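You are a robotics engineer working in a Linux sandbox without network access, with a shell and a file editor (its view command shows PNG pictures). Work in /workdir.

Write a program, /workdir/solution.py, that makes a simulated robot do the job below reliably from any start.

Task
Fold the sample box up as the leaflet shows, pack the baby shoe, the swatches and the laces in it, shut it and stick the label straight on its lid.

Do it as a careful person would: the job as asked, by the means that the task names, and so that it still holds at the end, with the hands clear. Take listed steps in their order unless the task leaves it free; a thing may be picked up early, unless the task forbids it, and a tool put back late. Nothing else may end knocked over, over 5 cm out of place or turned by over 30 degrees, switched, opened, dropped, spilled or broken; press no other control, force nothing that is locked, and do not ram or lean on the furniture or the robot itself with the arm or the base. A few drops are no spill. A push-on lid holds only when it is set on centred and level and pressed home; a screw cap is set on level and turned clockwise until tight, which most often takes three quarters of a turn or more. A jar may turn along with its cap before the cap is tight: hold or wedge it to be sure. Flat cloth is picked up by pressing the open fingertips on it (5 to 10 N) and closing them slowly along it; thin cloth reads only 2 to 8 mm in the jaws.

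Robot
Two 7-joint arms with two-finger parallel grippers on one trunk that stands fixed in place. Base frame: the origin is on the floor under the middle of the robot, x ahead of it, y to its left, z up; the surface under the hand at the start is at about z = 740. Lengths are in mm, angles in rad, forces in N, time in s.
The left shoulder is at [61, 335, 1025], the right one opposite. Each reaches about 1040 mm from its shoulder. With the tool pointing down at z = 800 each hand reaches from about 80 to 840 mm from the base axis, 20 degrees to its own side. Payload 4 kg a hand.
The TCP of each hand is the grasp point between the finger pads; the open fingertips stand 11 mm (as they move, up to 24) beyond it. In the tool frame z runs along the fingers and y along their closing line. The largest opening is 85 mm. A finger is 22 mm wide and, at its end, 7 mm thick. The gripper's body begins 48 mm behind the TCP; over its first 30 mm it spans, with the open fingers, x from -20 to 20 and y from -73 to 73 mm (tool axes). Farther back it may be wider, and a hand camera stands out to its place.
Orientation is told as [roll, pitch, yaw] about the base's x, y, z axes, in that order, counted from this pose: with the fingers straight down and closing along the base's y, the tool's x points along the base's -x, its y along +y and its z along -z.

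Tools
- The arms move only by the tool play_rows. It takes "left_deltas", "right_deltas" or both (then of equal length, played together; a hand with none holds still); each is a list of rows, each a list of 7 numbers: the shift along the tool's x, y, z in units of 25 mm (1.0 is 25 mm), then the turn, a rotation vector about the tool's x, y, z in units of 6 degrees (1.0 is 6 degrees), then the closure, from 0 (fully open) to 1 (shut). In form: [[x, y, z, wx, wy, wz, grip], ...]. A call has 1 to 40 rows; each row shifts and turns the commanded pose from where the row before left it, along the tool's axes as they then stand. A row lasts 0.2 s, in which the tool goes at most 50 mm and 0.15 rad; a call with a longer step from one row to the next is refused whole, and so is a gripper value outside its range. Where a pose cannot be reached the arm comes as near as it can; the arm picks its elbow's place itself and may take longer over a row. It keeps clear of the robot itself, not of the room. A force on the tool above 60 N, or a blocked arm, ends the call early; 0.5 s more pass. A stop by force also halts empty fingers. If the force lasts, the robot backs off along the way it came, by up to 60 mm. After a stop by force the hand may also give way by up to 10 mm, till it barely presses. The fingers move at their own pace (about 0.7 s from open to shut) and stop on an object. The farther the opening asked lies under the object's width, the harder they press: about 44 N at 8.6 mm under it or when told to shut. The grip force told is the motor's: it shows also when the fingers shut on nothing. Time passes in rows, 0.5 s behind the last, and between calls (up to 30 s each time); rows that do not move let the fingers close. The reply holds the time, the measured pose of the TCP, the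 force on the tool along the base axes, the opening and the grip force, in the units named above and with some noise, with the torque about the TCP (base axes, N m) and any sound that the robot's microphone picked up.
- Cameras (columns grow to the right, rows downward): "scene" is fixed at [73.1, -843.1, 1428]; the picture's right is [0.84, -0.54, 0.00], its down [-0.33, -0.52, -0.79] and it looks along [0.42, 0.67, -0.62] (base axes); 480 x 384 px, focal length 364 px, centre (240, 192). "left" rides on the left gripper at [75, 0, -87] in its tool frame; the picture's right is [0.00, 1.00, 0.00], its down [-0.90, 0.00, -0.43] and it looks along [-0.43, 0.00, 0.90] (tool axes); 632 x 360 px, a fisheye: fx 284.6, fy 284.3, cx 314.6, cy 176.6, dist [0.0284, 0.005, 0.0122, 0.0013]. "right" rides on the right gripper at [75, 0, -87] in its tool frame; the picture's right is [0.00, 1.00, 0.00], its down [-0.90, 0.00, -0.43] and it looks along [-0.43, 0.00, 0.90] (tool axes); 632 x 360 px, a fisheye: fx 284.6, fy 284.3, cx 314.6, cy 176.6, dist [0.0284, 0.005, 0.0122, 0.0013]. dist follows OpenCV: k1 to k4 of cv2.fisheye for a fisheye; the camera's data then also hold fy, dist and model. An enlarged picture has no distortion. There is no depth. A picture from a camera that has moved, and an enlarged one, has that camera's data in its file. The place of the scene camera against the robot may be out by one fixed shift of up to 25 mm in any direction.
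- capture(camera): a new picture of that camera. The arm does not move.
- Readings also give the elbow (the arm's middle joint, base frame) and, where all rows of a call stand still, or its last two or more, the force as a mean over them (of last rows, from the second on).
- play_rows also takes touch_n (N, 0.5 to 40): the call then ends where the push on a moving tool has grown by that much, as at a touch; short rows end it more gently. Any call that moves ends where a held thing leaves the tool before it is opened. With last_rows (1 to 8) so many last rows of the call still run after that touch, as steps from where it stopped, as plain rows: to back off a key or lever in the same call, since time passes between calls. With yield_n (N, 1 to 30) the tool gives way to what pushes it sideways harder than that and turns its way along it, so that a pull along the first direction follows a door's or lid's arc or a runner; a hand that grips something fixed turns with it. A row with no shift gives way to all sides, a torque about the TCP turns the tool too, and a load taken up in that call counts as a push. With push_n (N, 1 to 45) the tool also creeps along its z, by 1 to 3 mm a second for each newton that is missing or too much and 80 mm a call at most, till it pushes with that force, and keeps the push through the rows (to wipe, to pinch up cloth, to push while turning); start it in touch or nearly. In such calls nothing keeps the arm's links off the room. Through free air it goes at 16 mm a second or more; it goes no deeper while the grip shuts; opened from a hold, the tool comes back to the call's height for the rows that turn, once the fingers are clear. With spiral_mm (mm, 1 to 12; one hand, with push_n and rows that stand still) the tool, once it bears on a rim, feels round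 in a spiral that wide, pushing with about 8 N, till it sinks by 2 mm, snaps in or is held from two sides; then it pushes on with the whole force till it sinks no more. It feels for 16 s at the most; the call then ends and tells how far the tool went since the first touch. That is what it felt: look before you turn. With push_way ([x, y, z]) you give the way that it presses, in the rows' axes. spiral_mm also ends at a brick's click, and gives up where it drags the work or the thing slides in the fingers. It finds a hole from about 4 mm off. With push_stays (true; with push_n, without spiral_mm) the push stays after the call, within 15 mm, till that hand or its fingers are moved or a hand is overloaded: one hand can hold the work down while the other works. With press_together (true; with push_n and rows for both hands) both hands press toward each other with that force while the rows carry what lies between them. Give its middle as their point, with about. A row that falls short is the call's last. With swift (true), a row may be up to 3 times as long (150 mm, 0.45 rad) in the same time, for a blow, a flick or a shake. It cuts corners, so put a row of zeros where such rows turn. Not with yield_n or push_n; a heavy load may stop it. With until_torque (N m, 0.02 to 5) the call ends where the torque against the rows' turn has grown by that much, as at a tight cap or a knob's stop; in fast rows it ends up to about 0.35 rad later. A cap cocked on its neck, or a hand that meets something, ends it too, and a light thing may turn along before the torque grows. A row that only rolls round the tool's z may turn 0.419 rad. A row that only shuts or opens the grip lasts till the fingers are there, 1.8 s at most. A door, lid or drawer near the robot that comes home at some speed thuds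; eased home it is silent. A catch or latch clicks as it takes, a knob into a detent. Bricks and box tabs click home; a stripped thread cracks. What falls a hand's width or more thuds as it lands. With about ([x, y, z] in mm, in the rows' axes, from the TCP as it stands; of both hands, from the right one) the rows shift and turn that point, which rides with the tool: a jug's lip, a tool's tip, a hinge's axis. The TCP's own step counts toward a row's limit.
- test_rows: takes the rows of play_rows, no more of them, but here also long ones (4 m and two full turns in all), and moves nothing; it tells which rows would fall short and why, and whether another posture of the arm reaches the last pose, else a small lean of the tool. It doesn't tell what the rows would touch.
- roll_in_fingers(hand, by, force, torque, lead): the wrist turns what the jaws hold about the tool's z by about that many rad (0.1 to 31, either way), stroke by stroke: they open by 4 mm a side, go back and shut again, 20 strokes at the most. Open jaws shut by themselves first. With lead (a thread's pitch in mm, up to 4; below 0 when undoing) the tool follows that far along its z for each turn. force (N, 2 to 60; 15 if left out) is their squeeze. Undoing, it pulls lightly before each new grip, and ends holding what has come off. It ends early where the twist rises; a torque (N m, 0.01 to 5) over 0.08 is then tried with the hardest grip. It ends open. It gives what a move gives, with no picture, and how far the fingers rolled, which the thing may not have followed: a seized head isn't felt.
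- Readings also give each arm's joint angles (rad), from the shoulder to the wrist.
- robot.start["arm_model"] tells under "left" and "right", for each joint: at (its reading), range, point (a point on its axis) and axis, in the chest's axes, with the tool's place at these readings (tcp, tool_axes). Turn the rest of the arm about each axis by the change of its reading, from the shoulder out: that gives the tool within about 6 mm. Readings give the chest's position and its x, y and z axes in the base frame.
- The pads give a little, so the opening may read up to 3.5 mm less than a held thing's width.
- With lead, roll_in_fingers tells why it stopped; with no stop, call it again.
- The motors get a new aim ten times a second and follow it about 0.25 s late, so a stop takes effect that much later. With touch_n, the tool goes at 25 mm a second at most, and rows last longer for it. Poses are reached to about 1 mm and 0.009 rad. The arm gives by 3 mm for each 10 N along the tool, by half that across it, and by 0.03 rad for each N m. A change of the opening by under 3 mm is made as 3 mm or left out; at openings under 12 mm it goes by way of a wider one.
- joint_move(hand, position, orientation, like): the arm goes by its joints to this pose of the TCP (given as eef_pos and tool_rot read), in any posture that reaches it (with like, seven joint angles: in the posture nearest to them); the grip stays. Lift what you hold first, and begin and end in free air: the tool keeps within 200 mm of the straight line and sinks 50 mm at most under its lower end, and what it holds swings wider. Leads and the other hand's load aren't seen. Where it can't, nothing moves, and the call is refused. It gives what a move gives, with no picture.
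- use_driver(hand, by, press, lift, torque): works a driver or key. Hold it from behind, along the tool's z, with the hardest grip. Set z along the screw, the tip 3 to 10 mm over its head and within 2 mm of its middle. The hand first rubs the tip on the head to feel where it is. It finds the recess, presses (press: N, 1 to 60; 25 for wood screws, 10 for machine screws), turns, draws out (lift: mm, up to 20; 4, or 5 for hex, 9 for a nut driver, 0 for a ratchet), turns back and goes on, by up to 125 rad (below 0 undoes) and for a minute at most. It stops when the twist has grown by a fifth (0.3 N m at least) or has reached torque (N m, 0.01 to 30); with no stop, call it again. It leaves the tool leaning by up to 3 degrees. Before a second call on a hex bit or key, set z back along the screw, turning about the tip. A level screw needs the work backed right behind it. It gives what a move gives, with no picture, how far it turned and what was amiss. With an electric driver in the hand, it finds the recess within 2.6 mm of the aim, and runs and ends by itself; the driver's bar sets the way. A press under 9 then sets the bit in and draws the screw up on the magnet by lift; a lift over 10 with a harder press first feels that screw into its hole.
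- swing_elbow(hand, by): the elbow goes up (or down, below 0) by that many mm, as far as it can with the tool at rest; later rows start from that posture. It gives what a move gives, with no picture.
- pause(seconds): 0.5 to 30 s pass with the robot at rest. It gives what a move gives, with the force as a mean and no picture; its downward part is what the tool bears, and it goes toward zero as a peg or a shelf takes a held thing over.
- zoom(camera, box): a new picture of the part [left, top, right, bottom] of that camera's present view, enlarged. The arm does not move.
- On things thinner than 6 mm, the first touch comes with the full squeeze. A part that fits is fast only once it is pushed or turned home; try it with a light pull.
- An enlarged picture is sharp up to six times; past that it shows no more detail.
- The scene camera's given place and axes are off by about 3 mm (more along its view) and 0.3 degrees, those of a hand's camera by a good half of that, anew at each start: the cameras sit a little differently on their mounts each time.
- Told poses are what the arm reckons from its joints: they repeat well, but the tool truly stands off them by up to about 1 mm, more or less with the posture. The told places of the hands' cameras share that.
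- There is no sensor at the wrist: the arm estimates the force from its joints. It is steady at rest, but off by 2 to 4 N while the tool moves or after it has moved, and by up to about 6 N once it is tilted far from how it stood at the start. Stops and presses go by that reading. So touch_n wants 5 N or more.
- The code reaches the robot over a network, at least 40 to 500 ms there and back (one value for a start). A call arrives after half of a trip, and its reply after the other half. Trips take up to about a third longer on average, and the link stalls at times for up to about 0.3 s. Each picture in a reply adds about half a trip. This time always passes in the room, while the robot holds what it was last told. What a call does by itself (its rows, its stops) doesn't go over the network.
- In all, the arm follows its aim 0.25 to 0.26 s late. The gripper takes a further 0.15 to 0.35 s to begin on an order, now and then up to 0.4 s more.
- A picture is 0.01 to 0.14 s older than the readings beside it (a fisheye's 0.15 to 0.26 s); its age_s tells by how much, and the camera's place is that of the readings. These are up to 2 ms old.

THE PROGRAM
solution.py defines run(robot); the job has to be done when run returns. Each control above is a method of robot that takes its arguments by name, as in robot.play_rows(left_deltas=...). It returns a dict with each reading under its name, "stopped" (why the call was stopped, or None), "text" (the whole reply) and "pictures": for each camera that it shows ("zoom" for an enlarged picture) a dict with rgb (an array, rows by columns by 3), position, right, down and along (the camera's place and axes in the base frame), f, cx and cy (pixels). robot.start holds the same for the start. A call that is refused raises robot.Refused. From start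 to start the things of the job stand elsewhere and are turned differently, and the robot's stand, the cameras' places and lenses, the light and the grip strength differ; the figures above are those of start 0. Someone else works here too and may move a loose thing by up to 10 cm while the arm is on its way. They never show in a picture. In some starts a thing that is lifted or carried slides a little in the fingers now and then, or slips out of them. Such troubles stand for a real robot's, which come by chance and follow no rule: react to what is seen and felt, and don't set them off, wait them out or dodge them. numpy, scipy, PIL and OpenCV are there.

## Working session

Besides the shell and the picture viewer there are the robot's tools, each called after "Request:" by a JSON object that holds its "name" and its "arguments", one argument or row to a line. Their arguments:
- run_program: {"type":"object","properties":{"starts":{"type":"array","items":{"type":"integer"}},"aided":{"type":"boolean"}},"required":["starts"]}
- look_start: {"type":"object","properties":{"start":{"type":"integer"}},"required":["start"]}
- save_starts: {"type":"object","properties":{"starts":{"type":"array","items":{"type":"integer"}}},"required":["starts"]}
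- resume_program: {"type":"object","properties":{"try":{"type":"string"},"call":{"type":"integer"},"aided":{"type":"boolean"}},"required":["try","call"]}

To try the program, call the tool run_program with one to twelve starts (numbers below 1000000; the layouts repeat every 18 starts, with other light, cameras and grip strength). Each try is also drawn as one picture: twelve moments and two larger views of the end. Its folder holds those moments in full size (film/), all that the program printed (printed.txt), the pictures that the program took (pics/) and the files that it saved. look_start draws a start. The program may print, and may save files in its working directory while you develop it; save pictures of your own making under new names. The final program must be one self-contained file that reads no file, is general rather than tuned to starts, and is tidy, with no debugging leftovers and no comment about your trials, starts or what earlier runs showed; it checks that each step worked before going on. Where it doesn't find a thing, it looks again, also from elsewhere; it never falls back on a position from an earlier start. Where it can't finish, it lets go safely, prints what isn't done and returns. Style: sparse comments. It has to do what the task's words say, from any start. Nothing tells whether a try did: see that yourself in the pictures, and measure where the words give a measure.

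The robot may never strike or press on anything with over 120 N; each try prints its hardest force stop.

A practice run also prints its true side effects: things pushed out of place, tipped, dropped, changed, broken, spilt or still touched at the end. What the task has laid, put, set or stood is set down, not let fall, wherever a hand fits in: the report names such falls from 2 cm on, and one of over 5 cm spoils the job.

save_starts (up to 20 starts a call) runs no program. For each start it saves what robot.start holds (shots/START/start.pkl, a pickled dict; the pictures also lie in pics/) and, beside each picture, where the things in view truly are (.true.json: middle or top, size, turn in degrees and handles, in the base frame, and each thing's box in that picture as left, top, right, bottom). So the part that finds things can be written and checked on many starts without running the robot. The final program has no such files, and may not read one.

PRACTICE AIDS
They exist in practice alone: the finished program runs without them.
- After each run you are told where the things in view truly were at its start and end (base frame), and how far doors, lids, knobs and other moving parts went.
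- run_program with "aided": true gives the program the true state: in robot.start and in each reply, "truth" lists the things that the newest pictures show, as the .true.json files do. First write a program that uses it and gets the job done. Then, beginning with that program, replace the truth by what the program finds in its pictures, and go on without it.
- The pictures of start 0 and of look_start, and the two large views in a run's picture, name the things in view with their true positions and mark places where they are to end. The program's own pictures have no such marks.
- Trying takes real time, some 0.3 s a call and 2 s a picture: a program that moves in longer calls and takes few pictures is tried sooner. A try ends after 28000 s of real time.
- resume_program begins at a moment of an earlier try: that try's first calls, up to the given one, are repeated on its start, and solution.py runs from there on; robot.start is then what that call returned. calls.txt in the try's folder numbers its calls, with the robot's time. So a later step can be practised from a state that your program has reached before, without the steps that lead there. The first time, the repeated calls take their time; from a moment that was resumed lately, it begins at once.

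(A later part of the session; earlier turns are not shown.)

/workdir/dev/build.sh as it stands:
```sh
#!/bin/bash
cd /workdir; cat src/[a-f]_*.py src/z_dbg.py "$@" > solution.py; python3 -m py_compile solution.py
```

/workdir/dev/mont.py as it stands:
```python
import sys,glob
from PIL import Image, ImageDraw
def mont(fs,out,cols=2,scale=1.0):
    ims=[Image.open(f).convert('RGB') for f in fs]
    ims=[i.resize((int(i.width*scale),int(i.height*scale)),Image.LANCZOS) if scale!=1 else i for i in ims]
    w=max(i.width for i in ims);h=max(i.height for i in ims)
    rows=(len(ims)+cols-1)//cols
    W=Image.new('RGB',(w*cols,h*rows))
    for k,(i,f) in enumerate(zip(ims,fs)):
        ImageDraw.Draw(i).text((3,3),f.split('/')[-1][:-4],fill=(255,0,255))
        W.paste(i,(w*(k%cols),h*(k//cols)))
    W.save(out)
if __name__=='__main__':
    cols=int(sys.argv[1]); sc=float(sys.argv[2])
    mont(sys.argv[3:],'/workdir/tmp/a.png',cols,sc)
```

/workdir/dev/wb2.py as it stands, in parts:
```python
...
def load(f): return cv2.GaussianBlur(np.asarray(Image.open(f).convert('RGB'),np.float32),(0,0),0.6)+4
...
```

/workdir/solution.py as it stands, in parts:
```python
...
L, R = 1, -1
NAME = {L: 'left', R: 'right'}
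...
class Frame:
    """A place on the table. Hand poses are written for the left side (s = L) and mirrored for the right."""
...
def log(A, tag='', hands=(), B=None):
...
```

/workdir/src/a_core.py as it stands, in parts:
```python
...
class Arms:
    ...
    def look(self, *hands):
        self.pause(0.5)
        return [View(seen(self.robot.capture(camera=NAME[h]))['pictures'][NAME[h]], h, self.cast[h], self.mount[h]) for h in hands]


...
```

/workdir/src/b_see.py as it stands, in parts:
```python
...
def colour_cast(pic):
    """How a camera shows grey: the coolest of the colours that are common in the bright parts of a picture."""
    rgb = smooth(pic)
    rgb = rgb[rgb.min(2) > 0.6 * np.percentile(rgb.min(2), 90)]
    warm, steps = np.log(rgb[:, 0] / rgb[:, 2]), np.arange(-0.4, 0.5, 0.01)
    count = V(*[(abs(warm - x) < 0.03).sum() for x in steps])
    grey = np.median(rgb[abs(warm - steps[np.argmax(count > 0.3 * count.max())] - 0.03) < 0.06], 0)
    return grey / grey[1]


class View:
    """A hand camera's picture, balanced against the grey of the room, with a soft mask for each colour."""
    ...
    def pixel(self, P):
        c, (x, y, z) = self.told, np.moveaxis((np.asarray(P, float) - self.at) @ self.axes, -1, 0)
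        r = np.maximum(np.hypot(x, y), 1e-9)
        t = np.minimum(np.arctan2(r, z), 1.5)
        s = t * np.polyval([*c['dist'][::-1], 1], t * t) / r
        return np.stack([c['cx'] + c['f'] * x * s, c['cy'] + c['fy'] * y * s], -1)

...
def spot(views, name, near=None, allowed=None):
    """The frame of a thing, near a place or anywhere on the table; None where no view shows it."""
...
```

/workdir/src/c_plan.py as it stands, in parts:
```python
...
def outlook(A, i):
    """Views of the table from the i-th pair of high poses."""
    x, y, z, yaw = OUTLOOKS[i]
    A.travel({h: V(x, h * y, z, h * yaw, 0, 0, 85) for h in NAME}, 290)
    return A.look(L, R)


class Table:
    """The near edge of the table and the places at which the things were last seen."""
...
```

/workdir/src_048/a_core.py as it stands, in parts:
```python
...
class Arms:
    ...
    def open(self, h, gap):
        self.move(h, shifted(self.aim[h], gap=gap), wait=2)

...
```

Request:
{"name": "run_program", "arguments": {
  "starts": [190],
  "aided": true
}}

```text
start 190: the program ran to its end; ended at 37 s after 13 calls; force stops 0; side effects: none; picture: runs/053_start190/film.png
truly, at the start (base frame, mm): sample box middle [495.0, 68.0, 741.0], turned -116.0 degrees; baby shoe middle [697.0, -179.0, 762.0], turned 101.0 degrees; sample box inside top [498.0, 67.0, 743.0], turned -116.0 degrees; swatches middle [521.0, -162.0, 748.0], turned 102.0 degrees; laces middle [463.0, 332.0, 749.0], turned -10.0 degrees; label middle [657.0, 386.0, 815.0], turned -115.0 degrees; sample box left front ear middle [459.0, 217.0, 741.0], turned to -0.0 degrees (shut 90.0, open 0.0); sample box left wall top middle [567.0, 217.0, 741.0], turned to 0.0 degrees (shut 90.0, open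 0.0); sample box left inner wall middle [582.0, 250.0, 741.0], turned to 0.0 degrees (shut 90.0, open 0.0); sample box left outer wall middle [550.0, 183.0, 741.0], turned to 0.0 degrees (shut 90.0, open 0.0); sample box front wall middle [407.0, 111.0, 741.0], turned to 0.0 degrees (shut 90.0, open 0.0); label feeder middle [690.0, 370.0, 777.0], turned -115.0 degrees; sample box left back ear middle [634.0, 133.0, 741.0], turned to 0.0 degrees (shut 90.0, open 0.0); sample box right inner wall middle [407.0, -113.0, 741.0], turned to 0.0 degrees (shut 90.0, open 0.0); sample box right wall top middle [423.0, -80.0, 741.0], turned to 0.0 degrees (shut 90.0, open 0.0); sample box right outer wall middle [439.0, -46.0, 741.0], turned to 0.0 degrees (shut 90.0, open 0.0)
truly, at the end (base frame, mm): sample box middle [495.0, 68.0, 741.0], turned -116.0 degrees; baby shoe middle [697.0, -179.0, 762.0], turned 101.0 degrees; sample box inside top [498.0, 67.0, 743.0], turned -116.0 degrees; swatches middle [521.0, -162.0, 748.0], turned 102.0 degrees; laces middle [463.0, 332.0, 749.0], turned -10.0 degrees; label middle [657.0, 386.0, 815.0], turned -115.0 degrees; sample box front wall middle [407.0, 111.0, 741.0], turned to 0.0 degrees (shut 90.0, open 0.0); sample box back wall middle [583.0, 26.0, 741.0], turned to -0.0 degrees (shut 90.0, open 0.0); sample box right front ear middle [356.0, 4.0, 741.0], turned to -0.0 degrees (shut 90.0, open 0.0); sample box right outer wall middle [439.0, -46.0, 741.0], turned to 0.0 degrees (shut 90.0, open 0.0); sample box right back ear middle [530.0, -80.0, 741.0], turned to 0.0 degrees (shut 90.0, open 0.0); sample box left outer wall middle [550.0, 183.0, 741.0], turned to 0.0 degrees (shut 90.0, open 0.0); sample box right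 wall top middle [423.0, -80.0, 741.0], turned to 0.0 degrees (shut 90.0, open 0.0); sample box left front ear middle [459.0, 217.0, 741.0], turned to -0.0 degrees (shut 90.0, open 0.0); sample box left back ear middle [634.0, 133.0, 741.0], turned to 0.0 degrees (shut 90.0, open 0.0); sample box left wall top middle [567.0, 217.0, 741.0], turned to 0.0 degrees (shut 90.0, open 0.0)
truly, parts that move: sample box left front ear turns from 90 (shut) to 0 (open) degrees: -0 at the start, -0 to -0 on the way, -0 at the end; sample box left wall top turns from 90 (shut) to 0 (open) degrees: 0 at the start, 0 to 0 on the way, 0 at the end; sample box left inner wall turns from 90 (shut) to 0 (open) degrees: 0 at the start, 0 to 0 on the way, 0 at the end; sample box left outer wall turns from 90 (shut) to 0 (open) degrees: 0 at the start, 0 to 0 on the way, 0 at the end; sample box front wall turns from 90 (shut) to 0 (open) degrees: 0 at the start, 0 to 0 on the way, 0 at the end; sample box left back ear turns from 90 (shut) to 0 (open) degrees: 0 at the start, 0 to 0 on the way, 0 at the end; sample box right inner wall turns from 90 (shut) to 0 (open) degrees: 0 at the start, 0 to 0 on the way, 0 at the end; sample box right wall top turns from 90 (shut) to 0 (open) degrees: 0 at the start, 0 to 0 on the way, 0 at the end
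start (230, [140, -49, 84, 94, 49, 92, 124]) (47, [11, 20, -26, 78, 9, 84, 143])
go (21, [107, -5, 105, 97, 5, 82, 27]) (48, [11, 20, -26, 78, 9, 84, 143])
go (28, [-8, 19, -14, 80, 4, 82, -96]) (-38, [21, 18, 27, 81, -8, 82, -85])
go (89, [1, 41, -37, 66, 24, 80, -10]) (26, [30, 22, -11, 91, 5, 67, 22])
surveyed (89, [1, 41, -37, 66, 24, 80, -10]) (27, [30, 22, -11, 92, 5, 67, 22])
go (128, [0, 62, -42, 70, 12, 71, -7]) (35, [50, 44, -10, 88, 9, 50, 1])
down (13, [18, 54, -3, 72, -22, 73, 17]) (36, [50, 43, -10, 88, 9, 50, 1])
t: 37.1
left_eef_pos: [501.4, 49.7, 816.1]
left_tool_rot: [0.445, -0.235, 2.63]
left_wrist_force: [-1.0, 1.1, 0.2]
left_ft_torque: [-0.03, -0.03, 0.1]
left_gripper_width: 0.0
left_finger_force: 19.1
left_joint angles: [0.309, 0.948, -0.047, 1.248, -0.377, 1.274, 0.286]
left_elbow: [387.0, 231.1, 127
swung (13, [18, 54, -3, 72, -22, 73, 16]) (36, [50, 43, -10, 88, 9, 50, 1])
```

View /workdir/tmp/a.png

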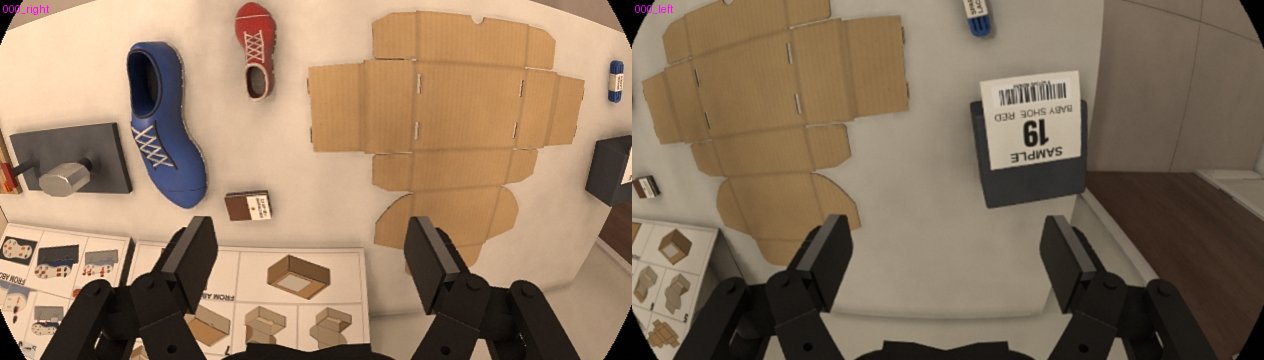

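Request:
{"name": "save_starts", "arguments": {
  "starts": [336,337,338,339,340,341,342,343,344,345,346,347,348,349,350,351,352,353,354,355]
}}

```text
shots/336: start.pkl, pics/000_scene.true.json, pics/000_right.true.json, pics/000_left.true.json
shots/337: start.pkl, pics/000_scene.true.json, pics/000_right.true.json, pics/000_left.true.json
shots/338: start.pkl, pics/000_scene.true.json, pics/000_right.true.json, pics/000_left.true.json
shots/339: start.pkl, pics/000_scene.true.json, pics/000_right.true.json, pics/000_left.true.json
shots/340: start.pkl, pics/000_scene.true.json, pics/000_right.true.json, pics/000_left.true.json
shots/341: start.pkl, pics/000_scene.true.json, pics/000_right.true.json, pics/000_left.true.json
shots/342: start.pkl, pics/000_scene.true.json, pics/000_right.true.json, pics/000_left.true.json
shots/343: start.pkl, pics/000_scene.true.json, pics/000_right.true.json, pics/000_left.true.json
shots/344: start.pkl, pics/000_scene.true.json, pics/000_right.true.json, pics/000_left.true.json
shots/345: start.pkl, pics/000_scene.true.json, pics/000_right.true.json, pics/000_left.true.json
shots/346: start.pkl, pics/000_scene.true.json, pics/000_right.true.json, pics/000_left.true.json
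shots/347: start.pkl, pics/000_scene.true.json, pics/000_right.true.json, pics/000_left.true.json
shots/348: start.pkl, pics/000_scene.true.json, pics/000_right.true.json, pics/000_left.true.json
shots/349: start.pkl, pics/000_scene.true.json, pics/000_right.true.json, pics/000_left.true.json
shots/350: start.pkl, pics/000_scene.true.json, pics/000_right.true.json, pics/000_left.true.json
shots/351: start.pkl, pics/000_scene.true.json, pics/000_right.true.json, pics/000_left.true.json
shots/352: start.pkl, pics/000_scene.true.json, pics/000_right.true.json, pics/000_left.true.json
shots/353: start.pkl, pics/000_scene.true.json, pics/000_right.true.json, pics/000_left.true.json
shots/354: start.pkl, pics/000_scene.true.json, pics/000_right.true.json, pics/000_left.true.json
shots/355: start.pkl, pics/000_scene.true.json, pics/000_right.true.json, pics/000_left.true.json
```

Request:
{"name": "save_starts", "arguments": {
  "starts": [356,357,358,359,360,361,362,363,364,365,366,367,368,369,370,371,372,373,374,375]
}}

```text
shots/356: start.pkl, pics/000_scene.true.json, pics/000_right.true.json, pics/000_left.true.json
shots/357: start.pkl, pics/000_scene.true.json, pics/000_right.true.json, pics/000_left.true.json
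shots/358: start.pkl, pics/000_scene.true.json, pics/000_right.true.json, pics/000_left.true.json
shots/359: start.pkl, pics/000_scene.true.json, pics/000_right.true.json, pics/000_left.true.json
shots/360: start.pkl, pics/000_scene.true.json, pics/000_right.true.json, pics/000_left.true.json
shots/361: start.pkl, pics/000_scene.true.json, pics/000_right.true.json, pics/000_left.true.json
shots/362: start.pkl, pics/000_scene.true.json, pics/000_right.true.json, pics/000_left.true.json
shots/363: start.pkl, pics/000_scene.true.json, pics/000_right.true.json, pics/000_left.true.json
shots/364: start.pkl, pics/000_scene.true.json, pics/000_right.true.json, pics/000_left.true.json
shots/365: start.pkl, pics/000_scene.true.json, pics/000_right.true.json, pics/000_left.true.json
shots/366: start.pkl, pics/000_scene.true.json, pics/000_right.true.json, pics/000_left.true.json
shots/367: start.pkl, pics/000_scene.true.json, pics/000_right.true.json, pics/000_left.true.json
shots/368: start.pkl, pics/000_scene.true.json, pics/000_right.true.json, pics/000_left.true.json
shots/369: start.pkl, pics/000_scene.true.json, pics/000_right.true.json, pics/000_left.true.json
shots/370: start.pkl, pics/000_scene.true.json, pics/000_right.true.json, pics/000_left.true.json
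shots/371: start.pkl, pics/000_scene.true.json, pics/000_right.true.json, pics/000_left.true.json
shots/372: start.pkl, pics/000_scene.true.json, pics/000_right.true.json, pics/000_left.true.json
shots/373: start.pkl, pics/000_scene.true.json, pics/000_right.true.json, pics/000_left.true.json
shots/374: start.pkl, pics/000_scene.true.json, pics/000_right.true.json, pics/000_left.true.json
shots/375: start.pkl, pics/000_scene.true.json, pics/000_right.true.json, pics/000_left.true.json
```

Request:
{"name": "save_starts", "arguments": {
  "starts": [376,377,378,379,380,381,382,383,384,385,386,387,388,389,390,391,392,393,394,395]
}}

```text
shots/376: start.pkl, pics/000_scene.true.json, pics/000_right.true.json, pics/000_left.true.json
shots/377: start.pkl, pics/000_scene.true.json, pics/000_right.true.json, pics/000_left.true.json
shots/378: start.pkl, pics/000_scene.true.json, pics/000_right.true.json, pics/000_left.true.json
shots/379: start.pkl, pics/000_scene.true.json, pics/000_right.true.json, pics/000_left.true.json
shots/380: start.pkl, pics/000_scene.true.json, pics/000_right.true.json, pics/000_left.true.json
shots/381: start.pkl, pics/000_scene.true.json, pics/000_right.true.json, pics/000_left.true.json
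shots/382: start.pkl, pics/000_scene.true.json, pics/000_right.true.json, pics/000_left.true.json
shots/383: start.pkl, pics/000_scene.true.json, pics/000_right.true.json, pics/000_left.true.json
shots/384: start.pkl, pics/000_scene.true.json, pics/000_right.true.json, pics/000_left.true.json
shots/385: start.pkl, pics/000_scene.true.json, pics/000_right.true.json, pics/000_left.true.json
shots/386: start.pkl, pics/000_scene.true.json, pics/000_right.true.json, pics/000_left.true.json
shots/387: start.pkl, pics/000_scene.true.json, pics/000_right.true.json, pics/000_left.true.json
shots/388: start.pkl, pics/000_scene.true.json, pics/000_right.true.json, pics/000_left.true.json
shots/389: start.pkl, pics/000_scene.true.json, pics/000_right.true.json, pics/000_left.true.json
shots/390: start.pkl, pics/000_scene.true.json, pics/000_right.true.json, pics/000_left.true.json
shots/391: start.pkl, pics/000_scene.true.json, pics/000_right.true.json, pics/000_left.true.json
shots/392: start.pkl, pics/000_scene.true.json, pics/000_right.true.json, pics/000_left.true.json
shots/393: start.pkl, pics/000_scene.true.json, pics/000_right.true.json, pics/000_left.true.json
shots/394: start.pkl, pics/000_scene.true.json, pics/000_right.true.json, pics/000_left.true.json
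shots/395: start.pkl, pics/000_scene.true.json, pics/000_right.true.json, pics/000_left.true.json
```

Request:
{"name": "save_starts", "arguments": {
  "starts": [396,397,398,399,400,401,402,403,404,405,406,407,408,409,410,411,412,413,414,415]
}}

```text
shots/396: start.pkl, pics/000_scene.true.json, pics/000_right.true.json, pics/000_left.true.json
shots/397: start.pkl, pics/000_scene.true.json, pics/000_right.true.json, pics/000_left.true.json
shots/398: start.pkl, pics/000_scene.true.json, pics/000_right.true.json, pics/000_left.true.json
shots/399: start.pkl, pics/000_scene.true.json, pics/000_right.true.json, pics/000_left.true.json
shots/400: start.pkl, pics/000_scene.true.json, pics/000_right.true.json, pics/000_left.true.json
shots/401: start.pkl, pics/000_scene.true.json, pics/000_right.true.json, pics/000_left.true.json
shots/402: start.pkl, pics/000_scene.true.json, pics/000_right.true.json, pics/000_left.true.json
shots/403: start.pkl, pics/000_scene.true.json, pics/000_right.true.json, pics/000_left.true.json
shots/404: start.pkl, pics/000_scene.true.json, pics/000_right.true.json, pics/000_left.true.json
shots/405: start.pkl, pics/000_scene.true.json, pics/000_right.true.json, pics/000_left.true.json
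shots/406: start.pkl, pics/000_scene.true.json, pics/000_right.true.json, pics/000_left.true.json
shots/407: start.pkl, pics/000_scene.true.json, pics/000_right.true.json, pics/000_left.true.json
shots/408: start.pkl, pics/000_scene.true.json, pics/000_right.true.json, pics/000_left.true.json
shots/409: start.pkl, pics/000_scene.true.json, pics/000_right.true.json, pics/000_left.true.json
shots/410: start.pkl, pics/000_scene.true.json, pics/000_right.true.json, pics/000_left.true.json
shots/411: start.pkl, pics/000_scene.true.json, pics/000_right.true.json, pics/000_left.true.json
shots/412: start.pkl, pics/000_scene.true.json, pics/000_right.true.json, pics/000_left.true.json
shots/413: start.pkl, pics/000_scene.true.json, pics/000_right.true.json, pics/000_left.true.json
shots/414: start.pkl, pics/000_scene.true.json, pics/000_right.true.json, pics/000_left.true.json
shots/415: start.pkl, pics/000_scene.true.json, pics/000_right.true.json, pics/000_left.true.json
```

```bash
cd /workdir; sed -i 's/np.arange(-0.4, 0.5, 0.01)/np.arange(-0.45, 0.7, 0.01)/' src/b_see.py; dev/build.sh; cat > dev/light.py <<'EOF'
import sys,pickle,glob,json,importlib.util,numpy as np,cv2
from multiprocessing import Pool
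sp=importlib.util.spec_from_file_location('sol','/workdir/solution.py'); m=importlib.util.module_from_spec(sp); sp.loader.exec_module(m)
def one(n):
    s=pickle.load(open('/workdir/shots/%d/start.pkl'%n,'rb')); R=[]
    for h,cam in m.NAME.items():
        pic=s['pictures'][cam]; c=m.colour_cast(pic); v=m.View(pic,h,c); rgb=np.asarray(pic['rgb'],np.float32)
        T=json.load(open('/workdir/shots/%d/pics/000_%s.true.json'%(n,cam))); T={t['name']:t for t in (T if isinstance(T,list) else T['things'])}
        tab=(v.mask['pale']>0.9)&(abs(v.light-1)<0.1); card=v.mask['card']>0.9
        g=rgb[...,1]; noise=np.median(abs(g-cv2.GaussianBlur(g,(0,0),1.5))[tab])
        r=dict(n=n,cam=cam[0],warm=np.log(c[0]/c[2]),green=-0.5*np.log(c[0]*c[2]),table=np.median(g[tab]),clip=(rgb.max(2)>252).mean(),noise=noise,cardwarm=np.median(v.warm[card]) if card.sum()>500 else np.nan,
               cardlight=np.median(v.light[card]) if card.sum()>500 else np.nan,sharp=np.percentile(abs(cv2.Laplacian(cv2.GaussianBlur(v.light,(0,0),0.5),-1)),99.7))
        for name,k in (('baby shoe',)*2,('swatches',)*2,('laces',)*2,('label',)*2):
            if k in T:
                uv=v.pixel(np.array(T[k]['centre'],float)[None])[0]
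                if 70<uv[0]<560 and 45<uv[1]<205:
                    sc=[]; m.note=lambda *a:sc.append(a[2:])
                    m.spot([v],name,m.Frame(*T[k]['centre'][:2],0)); score,F=sc[0]
                    r[name]=score; r[name+' err']=np.linalg.norm(F.o[:2]-T[k]['centre'][:2])
        R.append(r)
    return R
if __name__=='__main__':
    ns=sorted(int(d.split('/')[-1]) for d in glob.glob('/workdir/shots/*'))
    with Pool(2) as p: R=sum(p.map(one,ns),[])
    pickle.dump(R,open('/workdir/tmp/light.pkl','wb'))
    for k in ['warm','green','table','clip','noise','cardwarm','cardlight','sharp']+[a+b for a in('baby shoe','swatches','laces','label') for b in('',' err')]:
        x=sorted((r[k],'%d%s'%(r['n'],r['cam'])) for r in R if k in r and r[k]==r[k])
        print(k,len(x),'med %.2f'%x[len(x)//2][0],'|',*['%s:%.2f'%(b,a) for a,b in x[:4]],'|',*['%s:%.2f'%(b,a) for a,b in x[-4:]])
EOF
cd dev; OMP_NUM_THREADS=1 timeout 570 python3 light.py
```

```text
warm 284 med 0.09 | 369r:-0.16 392r:-0.10 244l:-0.09 244r:-0.08 | 302l:0.22 407l:0.23 350r:0.24 302r:0.35
green 284 med 0.03 | 244r:-0.00 345l:0.00 378r:0.00 352r:0.01 | 7r:0.06 349l:0.07 369r:0.07 390l:0.07
table 284 med 184.00 | 328l:136.00 357l:138.00 14l:139.00 379l:139.00 | 0r:249.00 316r:252.00 10r:254.00 345l:255.00
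clip 284 med 0.00 | 0l:0.00 11l:0.00 11r:0.00 14l:0.00 | 382r:0.16 0r:0.17 10r:0.23 345l:0.68
noise 284 med 0.97 | 0r:0.48 331l:0.53 385l:0.53 344l:0.54 | 355l:1.79 370r:1.85 381r:1.88 190r:1.91
cardwarm 284 med 0.39 | 401l:0.35 32l:0.35 348l:0.36 352l:0.36 | 357l:0.41 413r:0.41 373r:0.41 345r:0.41
cardlight 284 med 0.74 | 345l:0.56 301r:0.61 413r:0.64 373r:0.65 | 346l:0.83 380l:0.84 397l:0.85 351l:0.87
sharp 284 med 0.24 | 365r:0.13 393l:0.13 373l:0.13 375r:0.14 | 407l:0.38 9l:0.38 325l:0.39 313r:0.40
baby shoe 58 med 0.79 | 2r:0.60 362r:0.61 385r:0.64 339r:0.64 | 30r:0.89 347r:0.89 312r:0.89 330r:0.90
baby shoe err 58 med 4.18 | 362r:1.00 15r:1.00 377r:1.00 348r:1.17 | 358r:8.43 408r:8.85 336r:9.26 12r:9.57
swatches 127 med 0.95 | 360l:0.59 414l:0.62 377l:0.63 17l:0.65 | 397r:1.11 352r:1.11 319r:1.11 389r:1.11
swatches err 127 med 2.82 | 304r:0.00 357r:0.00 367r:0.00 368r:0.00 | 352l:29.80 17l:30.08 208l:31.31 377l:32.27
laces 80 med 0.81 | 321r:0.59 387r:0.62 190r:0.64 370r:0.64 | 244l:0.85 374l:0.85 190l:0.86 322l:0.86
laces err 80 med 2.32 | 15l:0.00 312l:0.00 314l:0.00 316l:0.00 | 377l:5.51 402l:5.64 321r:5.80 361r:6.71
label 95 med 0.89 | 345l:0.36 411l:0.60 396l:0.60 339l:0.61 | 380l:0.95 405l:0.96 333l:0.96 9l:0.96
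label err 95 med 2.26 | 315l:0.00 350l:0.00 379l:0.00 3l:0.00 | 357l:5.39 337l:5.66 353l:5.79 396l:10.03
```

```bash
cd /workdir; python3 dev/mont.py 2 0.9 shots/345/pics/000_left.png shots/345/pics/000_right.png shots/369/pics/000_right.png shots/316/pics/000_right.png shots/393/pics/000_left.png shots/381/pics/000_right.png
```

```text
(no output)
```

View /workdir/tmp/a.png

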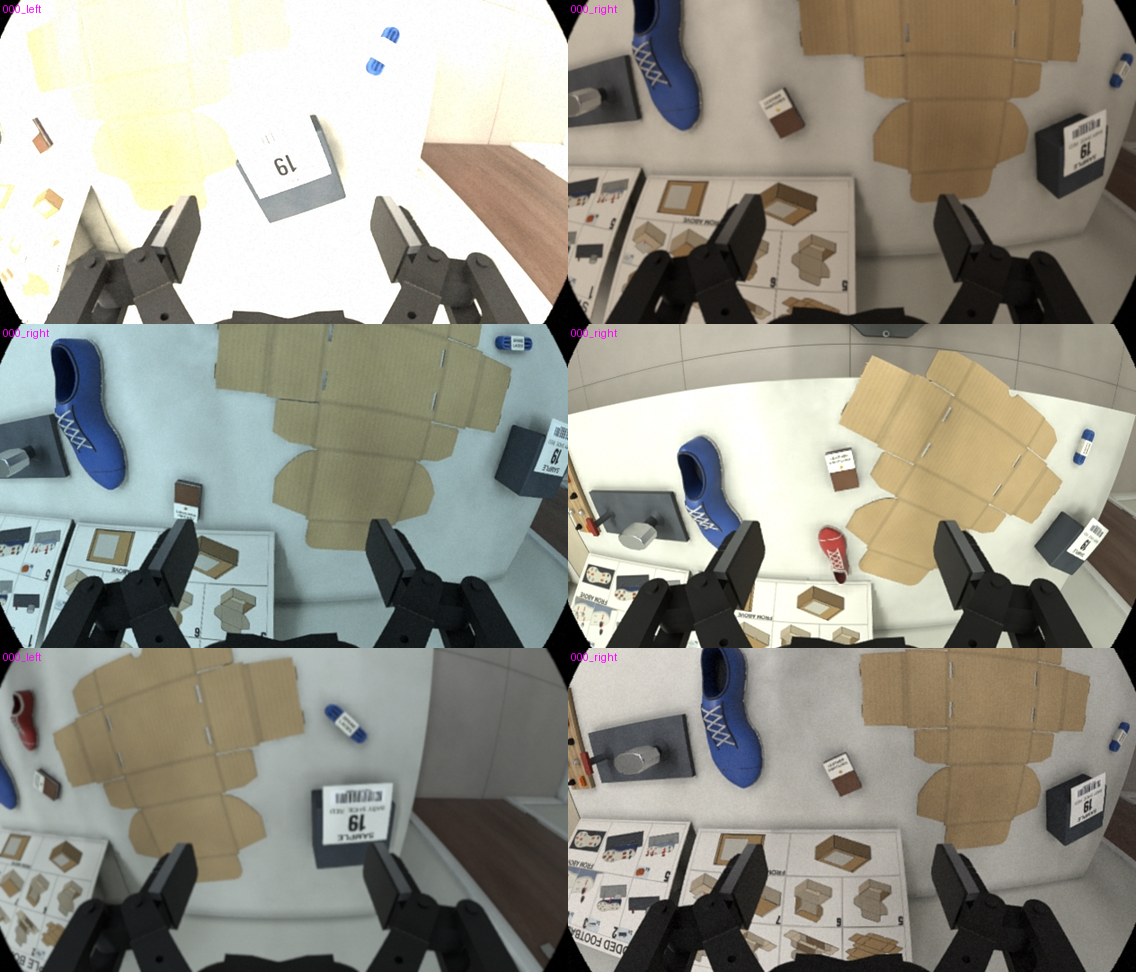

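```bash
cd /workdir; python3 - <<'EOF'
import glob,numpy as np
from PIL import Image
R=[]
for f in glob.glob('runs/04[3-9]_*/pics/*t.png'):
    a=np.asarray(Image.open(f).convert('RGB')); R.append(((a.min(2)>250).mean(),(a.max(2)>252).mean(),np.percentile(a[...,1],80),f))
print(len(R))
for r in sorted(R)[-5:]: print(r)
for r in sorted(R,key=lambda r:r[2])[:4]: print(r)
EOF
cat > dev/t_pic.py <<'EOF'


def run(robot):
    A, table = Arms(robot), Table()
    for i in range(3):
        A.look(L, R)
    outlook(A, 0); A.look(L, R); outlook(A, 1)
EOF
dev/build.sh dev/t_pic.py
```

```text
1426
(np.float64(0.23334651898734177), np.float64(0.2850254922644163), np.float64(254.0), 'runs/047_start10/pics/316_right.png')
(np.float64(0.23932841068917018), np.float64(0.3509845288326301), np.float64(255.0), 'runs/047_start13/pics/194_right.png')
(np.float64(0.24383350914205346), np.float64(0.30486990154711674), np.float64(254.0), 'runs/047_start10/pics/204_right.png')
(np.float64(0.25316455696202533), np.float64(0.29427303094233476), np.float64(254.0), 'runs/047_start13/pics/284_left.png')
(np.float64(0.3217299578059072), np.float64(0.3685170534458509), np.float64(255.0), 'runs/047_start10/pics/201_right.png')
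(np.float64(0.0), np.float64(0.0), np.float64(105.0), 'runs/047_start9/pics/015_right.png')
(np.float64(0.0), np.float64(0.0), np.float64(111.0), 'runs/047_start8/pics/015_right.png')
(np.float64(0.0), np.float64(0.0), np.float64(112.0), 'runs/045_start8/pics/015_right.png')
(np.float64(0.0), np.float64(0.0), np.float64(119.0), 'runs/045_start7/pics/015_right.png')
```

Request:
{"name": "run_program", "arguments": {
  "starts": [345],
  "aided": true
}}

```text
start 345: the program ran to its end; ended at 22 s after 20 calls; force stops 0; side effects: none; picture: runs/058_start345/film.png
truly, at the start (base frame, mm): sample box middle [384.0, -5.0, 741.0], turned -87.0 degrees; baby shoe middle [251.0, -309.0, 762.0], turned 159.0 degrees; sample box inside top [388.0, -5.0, 743.0], turned -87.0 degrees; swatches middle [540.0, -271.0, 748.0], turned 115.0 degrees; laces middle [423.0, 363.0, 749.0], turned 156.0 degrees; label middle [555.0, 222.0, 815.0], turned -67.0 degrees; label feeder middle [589.0, 236.0, 777.0], turned -67.0 degrees; sample box right back ear middle [488.0, -118.0, 741.0], turned to 0.0 degrees (shut 90.0, open 0.0); sample box left back ear middle [474.0, 119.0, 741.0], turned to 0.0 degrees (shut 90.0, open 0.0); sample box right lid wing middle [586.0, -100.0, 741.0], turned to 0.0 degrees (shut 90.0, open 0.0); sample box left inner wall middle [372.0, 196.0, 741.0], turned to 0.0 degrees (shut 90.0, open 0.0); sample box left lid wing middle [573.0, 114.0, 741.0], turned to 0.0 degrees (shut 90.0, open 0.0); sample box left wall top middle [374.0, 160.0, 741.0], turned to 0.0 degrees (shut 90.0, open 0.0); sample box right wall top middle [394.0, -170.0, 741.0], turned to 0.0 degrees (shut 90.0, open 0.0); sample box right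 inner wall middle [397.0, -206.0, 741.0], turned to 0.0 degrees (shut 90.0, open 0.0); sample box right outer wall middle [392.0, -132.0, 741.0], turned to 0.0 degrees (shut 90.0, open 0.0)
truly, at the end (base frame, mm): sample box middle [384.0, -5.0, 741.0], turned -87.0 degrees; baby shoe middle [251.0, -309.0, 762.0], turned 159.0 degrees; sample box inside top [388.0, -5.0, 743.0], turned -87.0 degrees; swatches middle [540.0, -271.0, 748.0], turned 115.0 degrees; laces middle [423.0, 363.0, 749.0], turned 156.0 degrees; label middle [555.0, 222.0, 815.0], turned -67.0 degrees; label feeder middle [589.0, 236.0, 777.0], turned -67.0 degrees; sample box right inner wall middle [397.0, -206.0, 741.0], turned to 0.0 degrees (shut 90.0, open 0.0); sample box left inner wall middle [372.0, 196.0, 741.0], turned to 0.0 degrees (shut 90.0, open 0.0); sample box right wall top middle [394.0, -170.0, 741.0], turned to 0.0 degrees (shut 90.0, open 0.0); sample box left wall top middle [374.0, 160.0, 741.0], turned to 0.0 degrees (shut 90.0, open 0.0); sample box left back ear middle [474.0, 119.0, 741.0], turned to 0.0 degrees (shut 90.0, open 0.0); sample box right back ear middle [488.0, -118.0, 741.0], turned to 0.0 degrees (shut 90.0, open 0.0); sample box right outer wall middle [392.0, -132.0, 741.0], turned to 0.0 degrees (shut 90.0, open 0.0); sample box left outer wall middle [377.0, 122.0, 741.0], turned to 0.0 degrees (shut 90.0, open 0.0); sample box left lid wing middle [573.0, 114.0, 741.0], turned to 0.0 degrees (shut 90.0, open 0.0)
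truly, parts that move: sample box right back ear turns from 90 (shut) to 0 (open) degrees: 0 at the start, 0 to 0 on the way, 0 at the end; sample box left back ear turns from 90 (shut) to 0 (open) degrees: 0 at the start, 0 to 0 on the way, 0 at the end; sample box right lid wing turns from 90 (shut) to 0 (open) degrees: 0 at the start, 0 to 0 on the way, 0 at the end; sample box left inner wall turns from 90 (shut) to 0 (open) degrees: 0 at the start, 0 to 0 on the way, 0 at the end; sample box left lid wing turns from 90 (shut) to 0 (open) degrees: 0 at the start, 0 to 0 on the way, 0 at the end; sample box left wall top turns from 90 (shut) to 0 (open) degrees: 0 at the start, 0 to 0 on the way, 0 at the end; sample box right wall top turns from 90 (shut) to 0 (open) degrees: 0 at the start, 0 to 0 on the way, 0 at the end; sample box right inner wall turns from 90 (shut) to 0 (open) degrees: 0 at the start, 0 to 0 on the way, 0 at the end
```

```bash
cd /workdir; d=$(ls -d runs/*_start345); python3 dev/mont.py 4 0.5 $(ls $d/pics/*t.png); cat $d/pics/000_left.json | head -c 900
```

```text
{"position": [418.5, 225.5, 1103.2], "right": [0.0016, 1.0, 0.0007], "down": [0.9021, -0.0018, 0.4314], "along": [0.4314, -0.0001, -0.9021], "f": 284.6, "cx": 314.6, "cy": 176.6, "fy": 284.3, "dist": [0.0284, 0.005, 0.0122, 0.0013], "model": "fisheye", "age_s": 0.241}
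```

View /workdir/tmp/a.png

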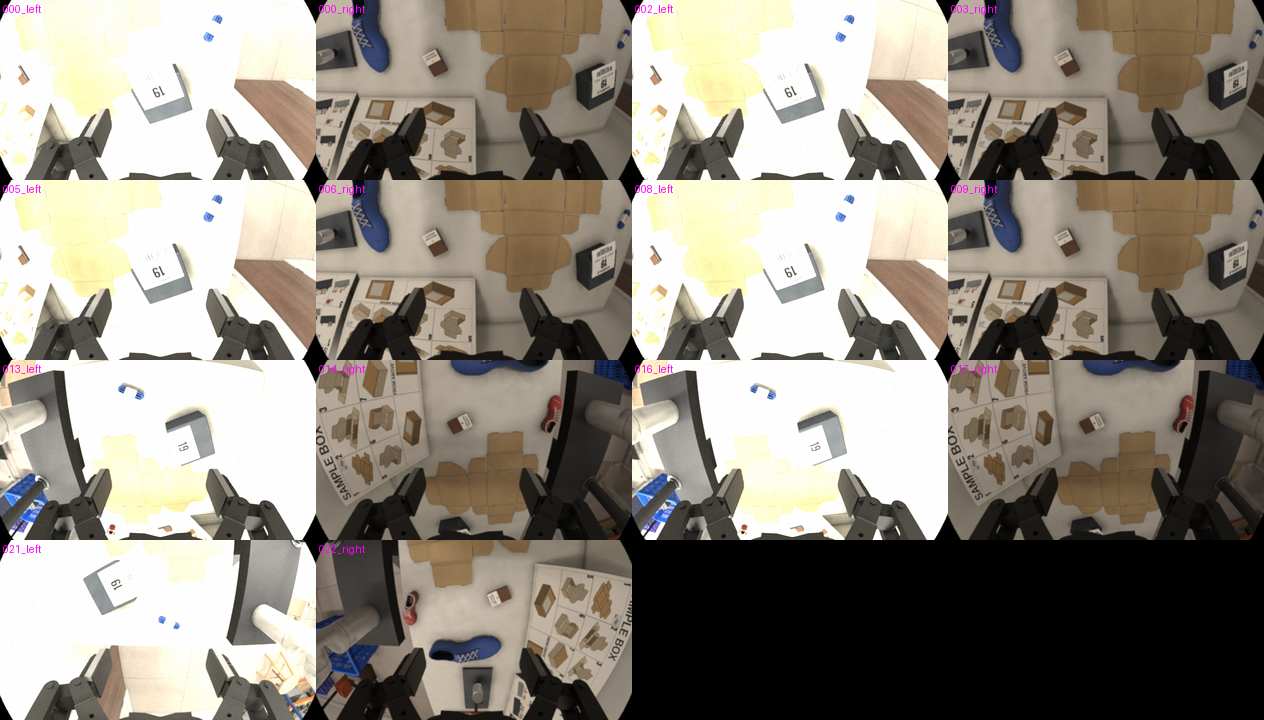

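```bash
cd /workdir; dev/build.sh
```

```text
(no output)
```

Request:
{"name": "run_program", "arguments": {
  "starts": [209,190,369,302,316,393,365,381,373,301,328,350],
  "aided": true
}}

```text
start 209: the program ran to its end; ended at 731 s after 289 calls; force stops 0; side effects: none; picture: runs/059_start209/film.png
truly, at the start (base frame, mm): sample box middle [408.0, -93.0, 741.0], turned -79.0 degrees; baby shoe middle [317.0, -336.0, 762.0], turned -110.0 degrees; sample box inside top [412.0, -92.0, 743.0], turned -79.0 degrees; swatches middle [517.0, -373.0, 748.0], turned -156.0 degrees; laces middle [287.0, 176.0, 749.0], turned -23.0 degrees; label middle [417.0, 296.0, 815.0], turned -69.0 degrees; leaflet middle [720.0, -412.0, 873.0], turned -91.0 degrees; football boot middle [433.0, -508.0, 775.0], turned 90.0 degrees; sample box right inner wall middle [446.0, -291.0, 741.0], turned to 0.0 degrees (shut 90.0, open 0.0); sample box right wall top middle [439.0, -255.0, 741.0], turned to 0.0 degrees (shut 90.0, open 0.0); sample box right back ear middle [525.0, -191.0, 741.0], turned to 0.0 degrees (shut 90.0, open 0.0); sample box right outer wall middle [432.0, -218.0, 741.0], turned to 0.0 degrees (shut 90.0, open 0.0); sample box left inner wall middle [370.0, 105.0, 741.0], turned to 0.0 degrees (shut 90.0, open 0.0); sample box left wall top middle [377.0, 69.0, 741.0], turned to 0.0 degrees (shut 90.0, open 0.0); sample box left back ear middle [481.0, 42.0, 741.0], turned to 0.0 degrees (shut 90.0, open 0.0); sample box left outer wall middle [384.0, 32.0, 741.0], turned to 0.0 degrees (shut 90.0, open 0.0)
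truly, at the end (base frame, mm): label middle [478.0, -58.0, 809.0], turned -89.0 degrees; label feeder middle [451.0, 316.0, 777.0], turned -71.0 degrees; leaflet middle [720.0, -412.0, 873.0], turned -91.0 degrees; sample box right wall top middle [477.0, -127.0, 810.0], turned to 84.1 degrees (shut 90.0, open 0.0); football boot middle [433.0, -508.0, 775.0], turned 90.0 degrees; sample box right outer wall middle [477.0, -130.0, 776.0], turned to 89.6 degrees (shut 90.0, open 0.0); sample box right inner wall middle [477.0, -123.0, 777.0], turned to 95.3 degrees (shut 90.0, open 0.0); sample box right lid wing middle [477.0, -113.0, 782.0], turned to 102.2 degrees (shut 90.0, open 0.0); sample box left wall top middle [473.0, 54.0, 810.0], turned to 83.8 degrees (shut 90.0, open 0.0); sample box lid middle [475.0, -37.0, 807.0], turned to 91.0 degrees (shut 90.0, open 0.0); sample box left outer wall middle [472.0, 57.0, 776.0], turned to 89.6 degrees (shut 90.0, open 0.0); sample box left inner wall middle [473.0, 50.0, 777.0], turned to 95.6 degrees (shut 90.0, open 0.0); sample box left lid wing middle [473.0, 40.0, 782.0], turned to 103.2 degrees (shut 90.0, open 0.0); sample box back wall middle [538.0, -35.0, 776.0], turned to 91.1 degrees (shut 90.0, open 0.0); sample box tuck flap middle [413.0, -38.0, 774.0], turned to 88.6 degrees (shut 90.0, open 0.0); sample box front wall middle [410.0, -38.0, 775.0], turned to 89.3 degrees (shut 90.0, open 0.0)
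truly, parts that move: sample box right inner wall turns from 90 (shut) to 0 (open) degrees: 0 at the start, 0 to 131.6 on the way, 95.3 at the end; sample box right wall top turns from 90 (shut) to 0 (open) degrees: 0 at the start, -0.4 to 86.9 on the way, 84.1 at the end; sample box right back ear turns from 90 (shut) to 0 (open) degrees: 0 at the start, 0 to 172 on the way, 89.6 at the end; sample box right outer wall turns from 90 (shut) to 0 (open) degrees: 0 at the start, -2 to 90.5 on the way, 89.6 at the end; sample box left inner wall turns from 90 (shut) to 0 (open) degrees: 0 at the start, 0 to 133.4 on the way, 95.6 at the end; sample box left wall top turns from 90 (shut) to 0 (open) degrees: 0 at the start, 0 to 87.2 on the way, 83.8 at the end; sample box left back ear turns from 90 (shut) to 0 (open) degrees: 0 at the start, 0 to 172 on the way, 89.6 at the end; sample box left outer wall turns from 90 (shut) to 0 (open) degrees: 0 at the start, -0.1 to 90.4 on the way, 89.6 at the end

start 190: the program ran to its end; ended at 659 s after 317 calls; force stops 0; side effects: none; picture: runs/059_start190/film.png
truly, at the start (base frame, mm): sample box middle [495.0, 68.0, 741.0], turned -116.0 degrees; baby shoe middle [697.0, -179.0, 762.0], turned 101.0 degrees; sample box inside top [498.0, 67.0, 743.0], turned -116.0 degrees; swatches middle [521.0, -162.0, 748.0], turned 102.0 degrees; laces middle [463.0, 332.0, 749.0], turned -10.0 degrees; label middle [657.0, 386.0, 815.0], turned -115.0 degrees; sample box left front ear middle [459.0, 217.0, 741.0], turned to -0.0 degrees (shut 90.0, open 0.0); sample box left wall top middle [567.0, 217.0, 741.0], turned to 0.0 degrees (shut 90.0, open 0.0); sample box left inner wall middle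 [582.0, 250.0, 741.0], turned to 0.0 degrees (shut 90.0, open 0.0); sample box left outer wall middle [550.0, 183.0, 741.0], turned to 0.0 degrees (shut 90.0, open 0.0); sample box front wall middle [407.0, 111.0, 741.0], turned to 0.0 degrees (shut 90.0, open 0.0); label feeder middle [690.0, 370.0, 777.0], turned -115.0 degrees; sample box left back ear middle [634.0, 133.0, 741.0], turned to 0.0 degrees (shut 90.0, open 0.0); sample box right inner wall middle [407.0, -113.0, 741.0], turned to 0.0 degrees (shut 90.0, open 0.0); sample box right wall top middle [423.0, -80.0, 741.0], turned to 0.0 degrees (shut 90.0, open 0.0); sample box right outer wall middle [439.0, -46.0, 741.0], turned to 0.0 degrees (shut 90.0, open 0.0)
truly, at the end (base frame, mm): label middle [535.0, 84.0, 809.0], turned -100.0 degrees; sample box left wall top middle [553.0, 193.0, 810.0], turned to 79.4 degrees (shut 90.0, open 0.0); football boot middle [583.0, -408.0, 775.0], turned 90.0 degrees; sample box left outer wall middle [553.0, 197.0, 776.0], turned to 89.7 degrees (shut 90.0, open 0.0); sample box left inner wall middle [552.0, 190.0, 777.0], turned to 99.9 degrees (shut 90.0, open 0.0); sample box left lid wing middle [550.0, 180.0, 782.0], turned to 103.2 degrees (shut 90.0, open 0.0); label feeder middle [690.0, 370.0, 777.0], turned -115.0 degrees; sample box lid middle [535.0, 105.0, 807.0], turned to 91.1 degrees (shut 90.0, open 0.0); sample box front wall middle [472.0, 117.0, 775.0], turned to 89.3 degrees (shut 90.0, open 0.0); sample box tuck flap middle [475.0, 117.0, 774.0], turned to 88.5 degrees (shut 90.0, open 0.0); sample box back wall middle [597.0, 93.0, 776.0], turned to 91.0 degrees (shut 90.0, open 0.0); sample box right wall top middle [518.0, 17.0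, 810.0], turned to 79.3 degrees (shut 90.0, open 0.0); shoe jack middle [625.0, -649.0, 793.0], turned -180.0 degrees; sample box right inner wall middle [518.0, 20.0, 777.0], turned to 100.0 degrees (shut 90.0, open 0.0); sample box right outer wall middle [517.0, 13.0, 776.0], turned to 89.7 degrees (shut 90.0, open 0.0); leaflet middle [881.0, -314.0, 873.0], turned -90.0 degrees
truly, parts that move: sample box left front ear turns from 90 (shut) to 0 (open) degrees: -0 at the start, -0 to 171.6 on the way, 89.6 at the end; sample box left wall top turns from 90 (shut) to 0 (open) degrees: 0 at the start, 0 to 79.7 on the way, 79.4 at the end; sample box left inner wall turns from 90 (shut) to 0 (open) degrees: 0 at the start, 0 to 135 on the way, 99.9 at the end; sample box left outer wall turns from 90 (shut) to 0 (open) degrees: 0 at the start, -0.1 to 90.4 on the way, 89.7 at the end; sample box front wall turns from 90 (shut) to 0 (open) degrees: 0 at the start, 0 to 141.9 on the way, 89.3 at the end; sample box left back ear turns from 90 (shut) to 0 (open) degrees: 0 at the start, 0 to 172 on the way, 89.6 at the end; sample box right inner wall turns from 90 (shut) to 0 (open) degrees: 0 at the start, 0 to 133.5 on the way, 100 at the end; sample box right wall top turns from 90 (shut) to 0 (open) degrees: 0 at the start, 0 to 81.9 on the way, 79.3 at the end

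start 369: the program ran to its end; ended at 576 s after 284 calls; force stops 0; side effects: none; picture: runs/059_start369/film.png
truly, at the start (base frame, mm): sample box middle [373.0, 96.0, 741.0], turned -96.0 degrees; baby shoe middle [266.0, -158.0, 762.0], turned 166.0 degrees; sample box inside top [377.0, 95.0, 743.0], turned -96.0 degrees; swatches middle [583.0, -207.0, 748.0], turned -103.0 degrees; laces middle [298.0, 326.0, 749.0], turned 101.0 degrees; label middle [454.0, 423.0, 815.0], turned -95.0 degrees; sample box right back ear middle [458.0, -32.0, 741.0], turned to 0.0 degrees (shut 90.0, open 0.0); sample box right outer wall middle [361.0, -31.0, 741.0], turned to 0.0 degrees (shut 90.0, open 0.0); sample box right wall top middle [357.0, -68.0, 741.0], turned to 0.0 degrees (shut 90.0, open 0.0); sample box right lid wing middle [557.0, -31.0, 741.0], turned to 0.0 degrees (shut 90.0, open 0.0); sample box right inner wall middle [353.0, -105.0, 741.0], turned to 0.0 degrees (shut 90.0, open 0.0); sample box back wall middle [471.0, 86.0, 741.0], turned to 0.0 degrees (shut 90.0, open 0.0); label feeder middle [491.0, 420.0, 777.0], turned -95.0 degrees; sample box lid middle [567.0, 76.0, 741.0], turned to -0.0 degrees (shut 90.0, open 0.0); sample box left inner wall middle [394.0, 296.0, 741.0], turned to 0.0 degrees (shut 90.0, open 0.0); sample box left wall top middle [390.0, 260.0, 741.0], turned to 0.0 degrees (shut 90.0, open 0.0)
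truly, at the end (base frame, mm): label middle [459.0, 40.0, 809.0], turned -85.0 degrees; label feeder middle [491.0, 420.0, 777.0], turned -95.0 degrees; football boot middle [433.0, -358.0, 775.0], turned 90.0 degrees; sample box left wall top middle [446.0, 150.0, 810.0], turned to 85.2 degrees (shut 90.0, open 0.0); leaflet middle [741.0, -277.0, 873.0], turned -90.0 degrees; sample box left outer wall middle [446.0, 154.0, 776.0], turned to 89.6 degrees (shut 90.0, open 0.0); sample box left inner wall middle [446.0, 147.0, 777.0], turned to 94.2 degrees (shut 90.0, open 0.0); sample box left lid wing middle [448.0, 136.0, 782.0], turned to 103.2 degrees (shut 90.0, open 0.0); shoe jack middle [475.0, -599.0, 793.0], turned 180.0 degrees; sample box lid middle [454.0, 60.0, 807.0], turned to 91.2 degrees (shut 90.0, open 0.0); sample box back wall middle [516.0, 65.0, 776.0], turned to 90.9 degrees (shut 90.0, open 0.0); sample box right wall top middle [460.0, -29.0, 810.0], turned to 78.6 degrees (shut 90.0, open 0.0); sample box right outer wall middle [461.0, -33.0, 776.0], turned to 89.7 degrees (shut 90.0, open 0.0); sample box tuck flap middle [392.0, 56.0, 774.0], turned to 88.4 degrees (shut 90.0, open 0.0); sample box front wall middle [389.0, 55.0, 775.0], turned to 89.4 degrees (shut 90.0, open 0.0); sample box right inner wall middle [460.0, -26.0, 777.0], turned to 100.7 degrees (shut 90.0, open 0.0)
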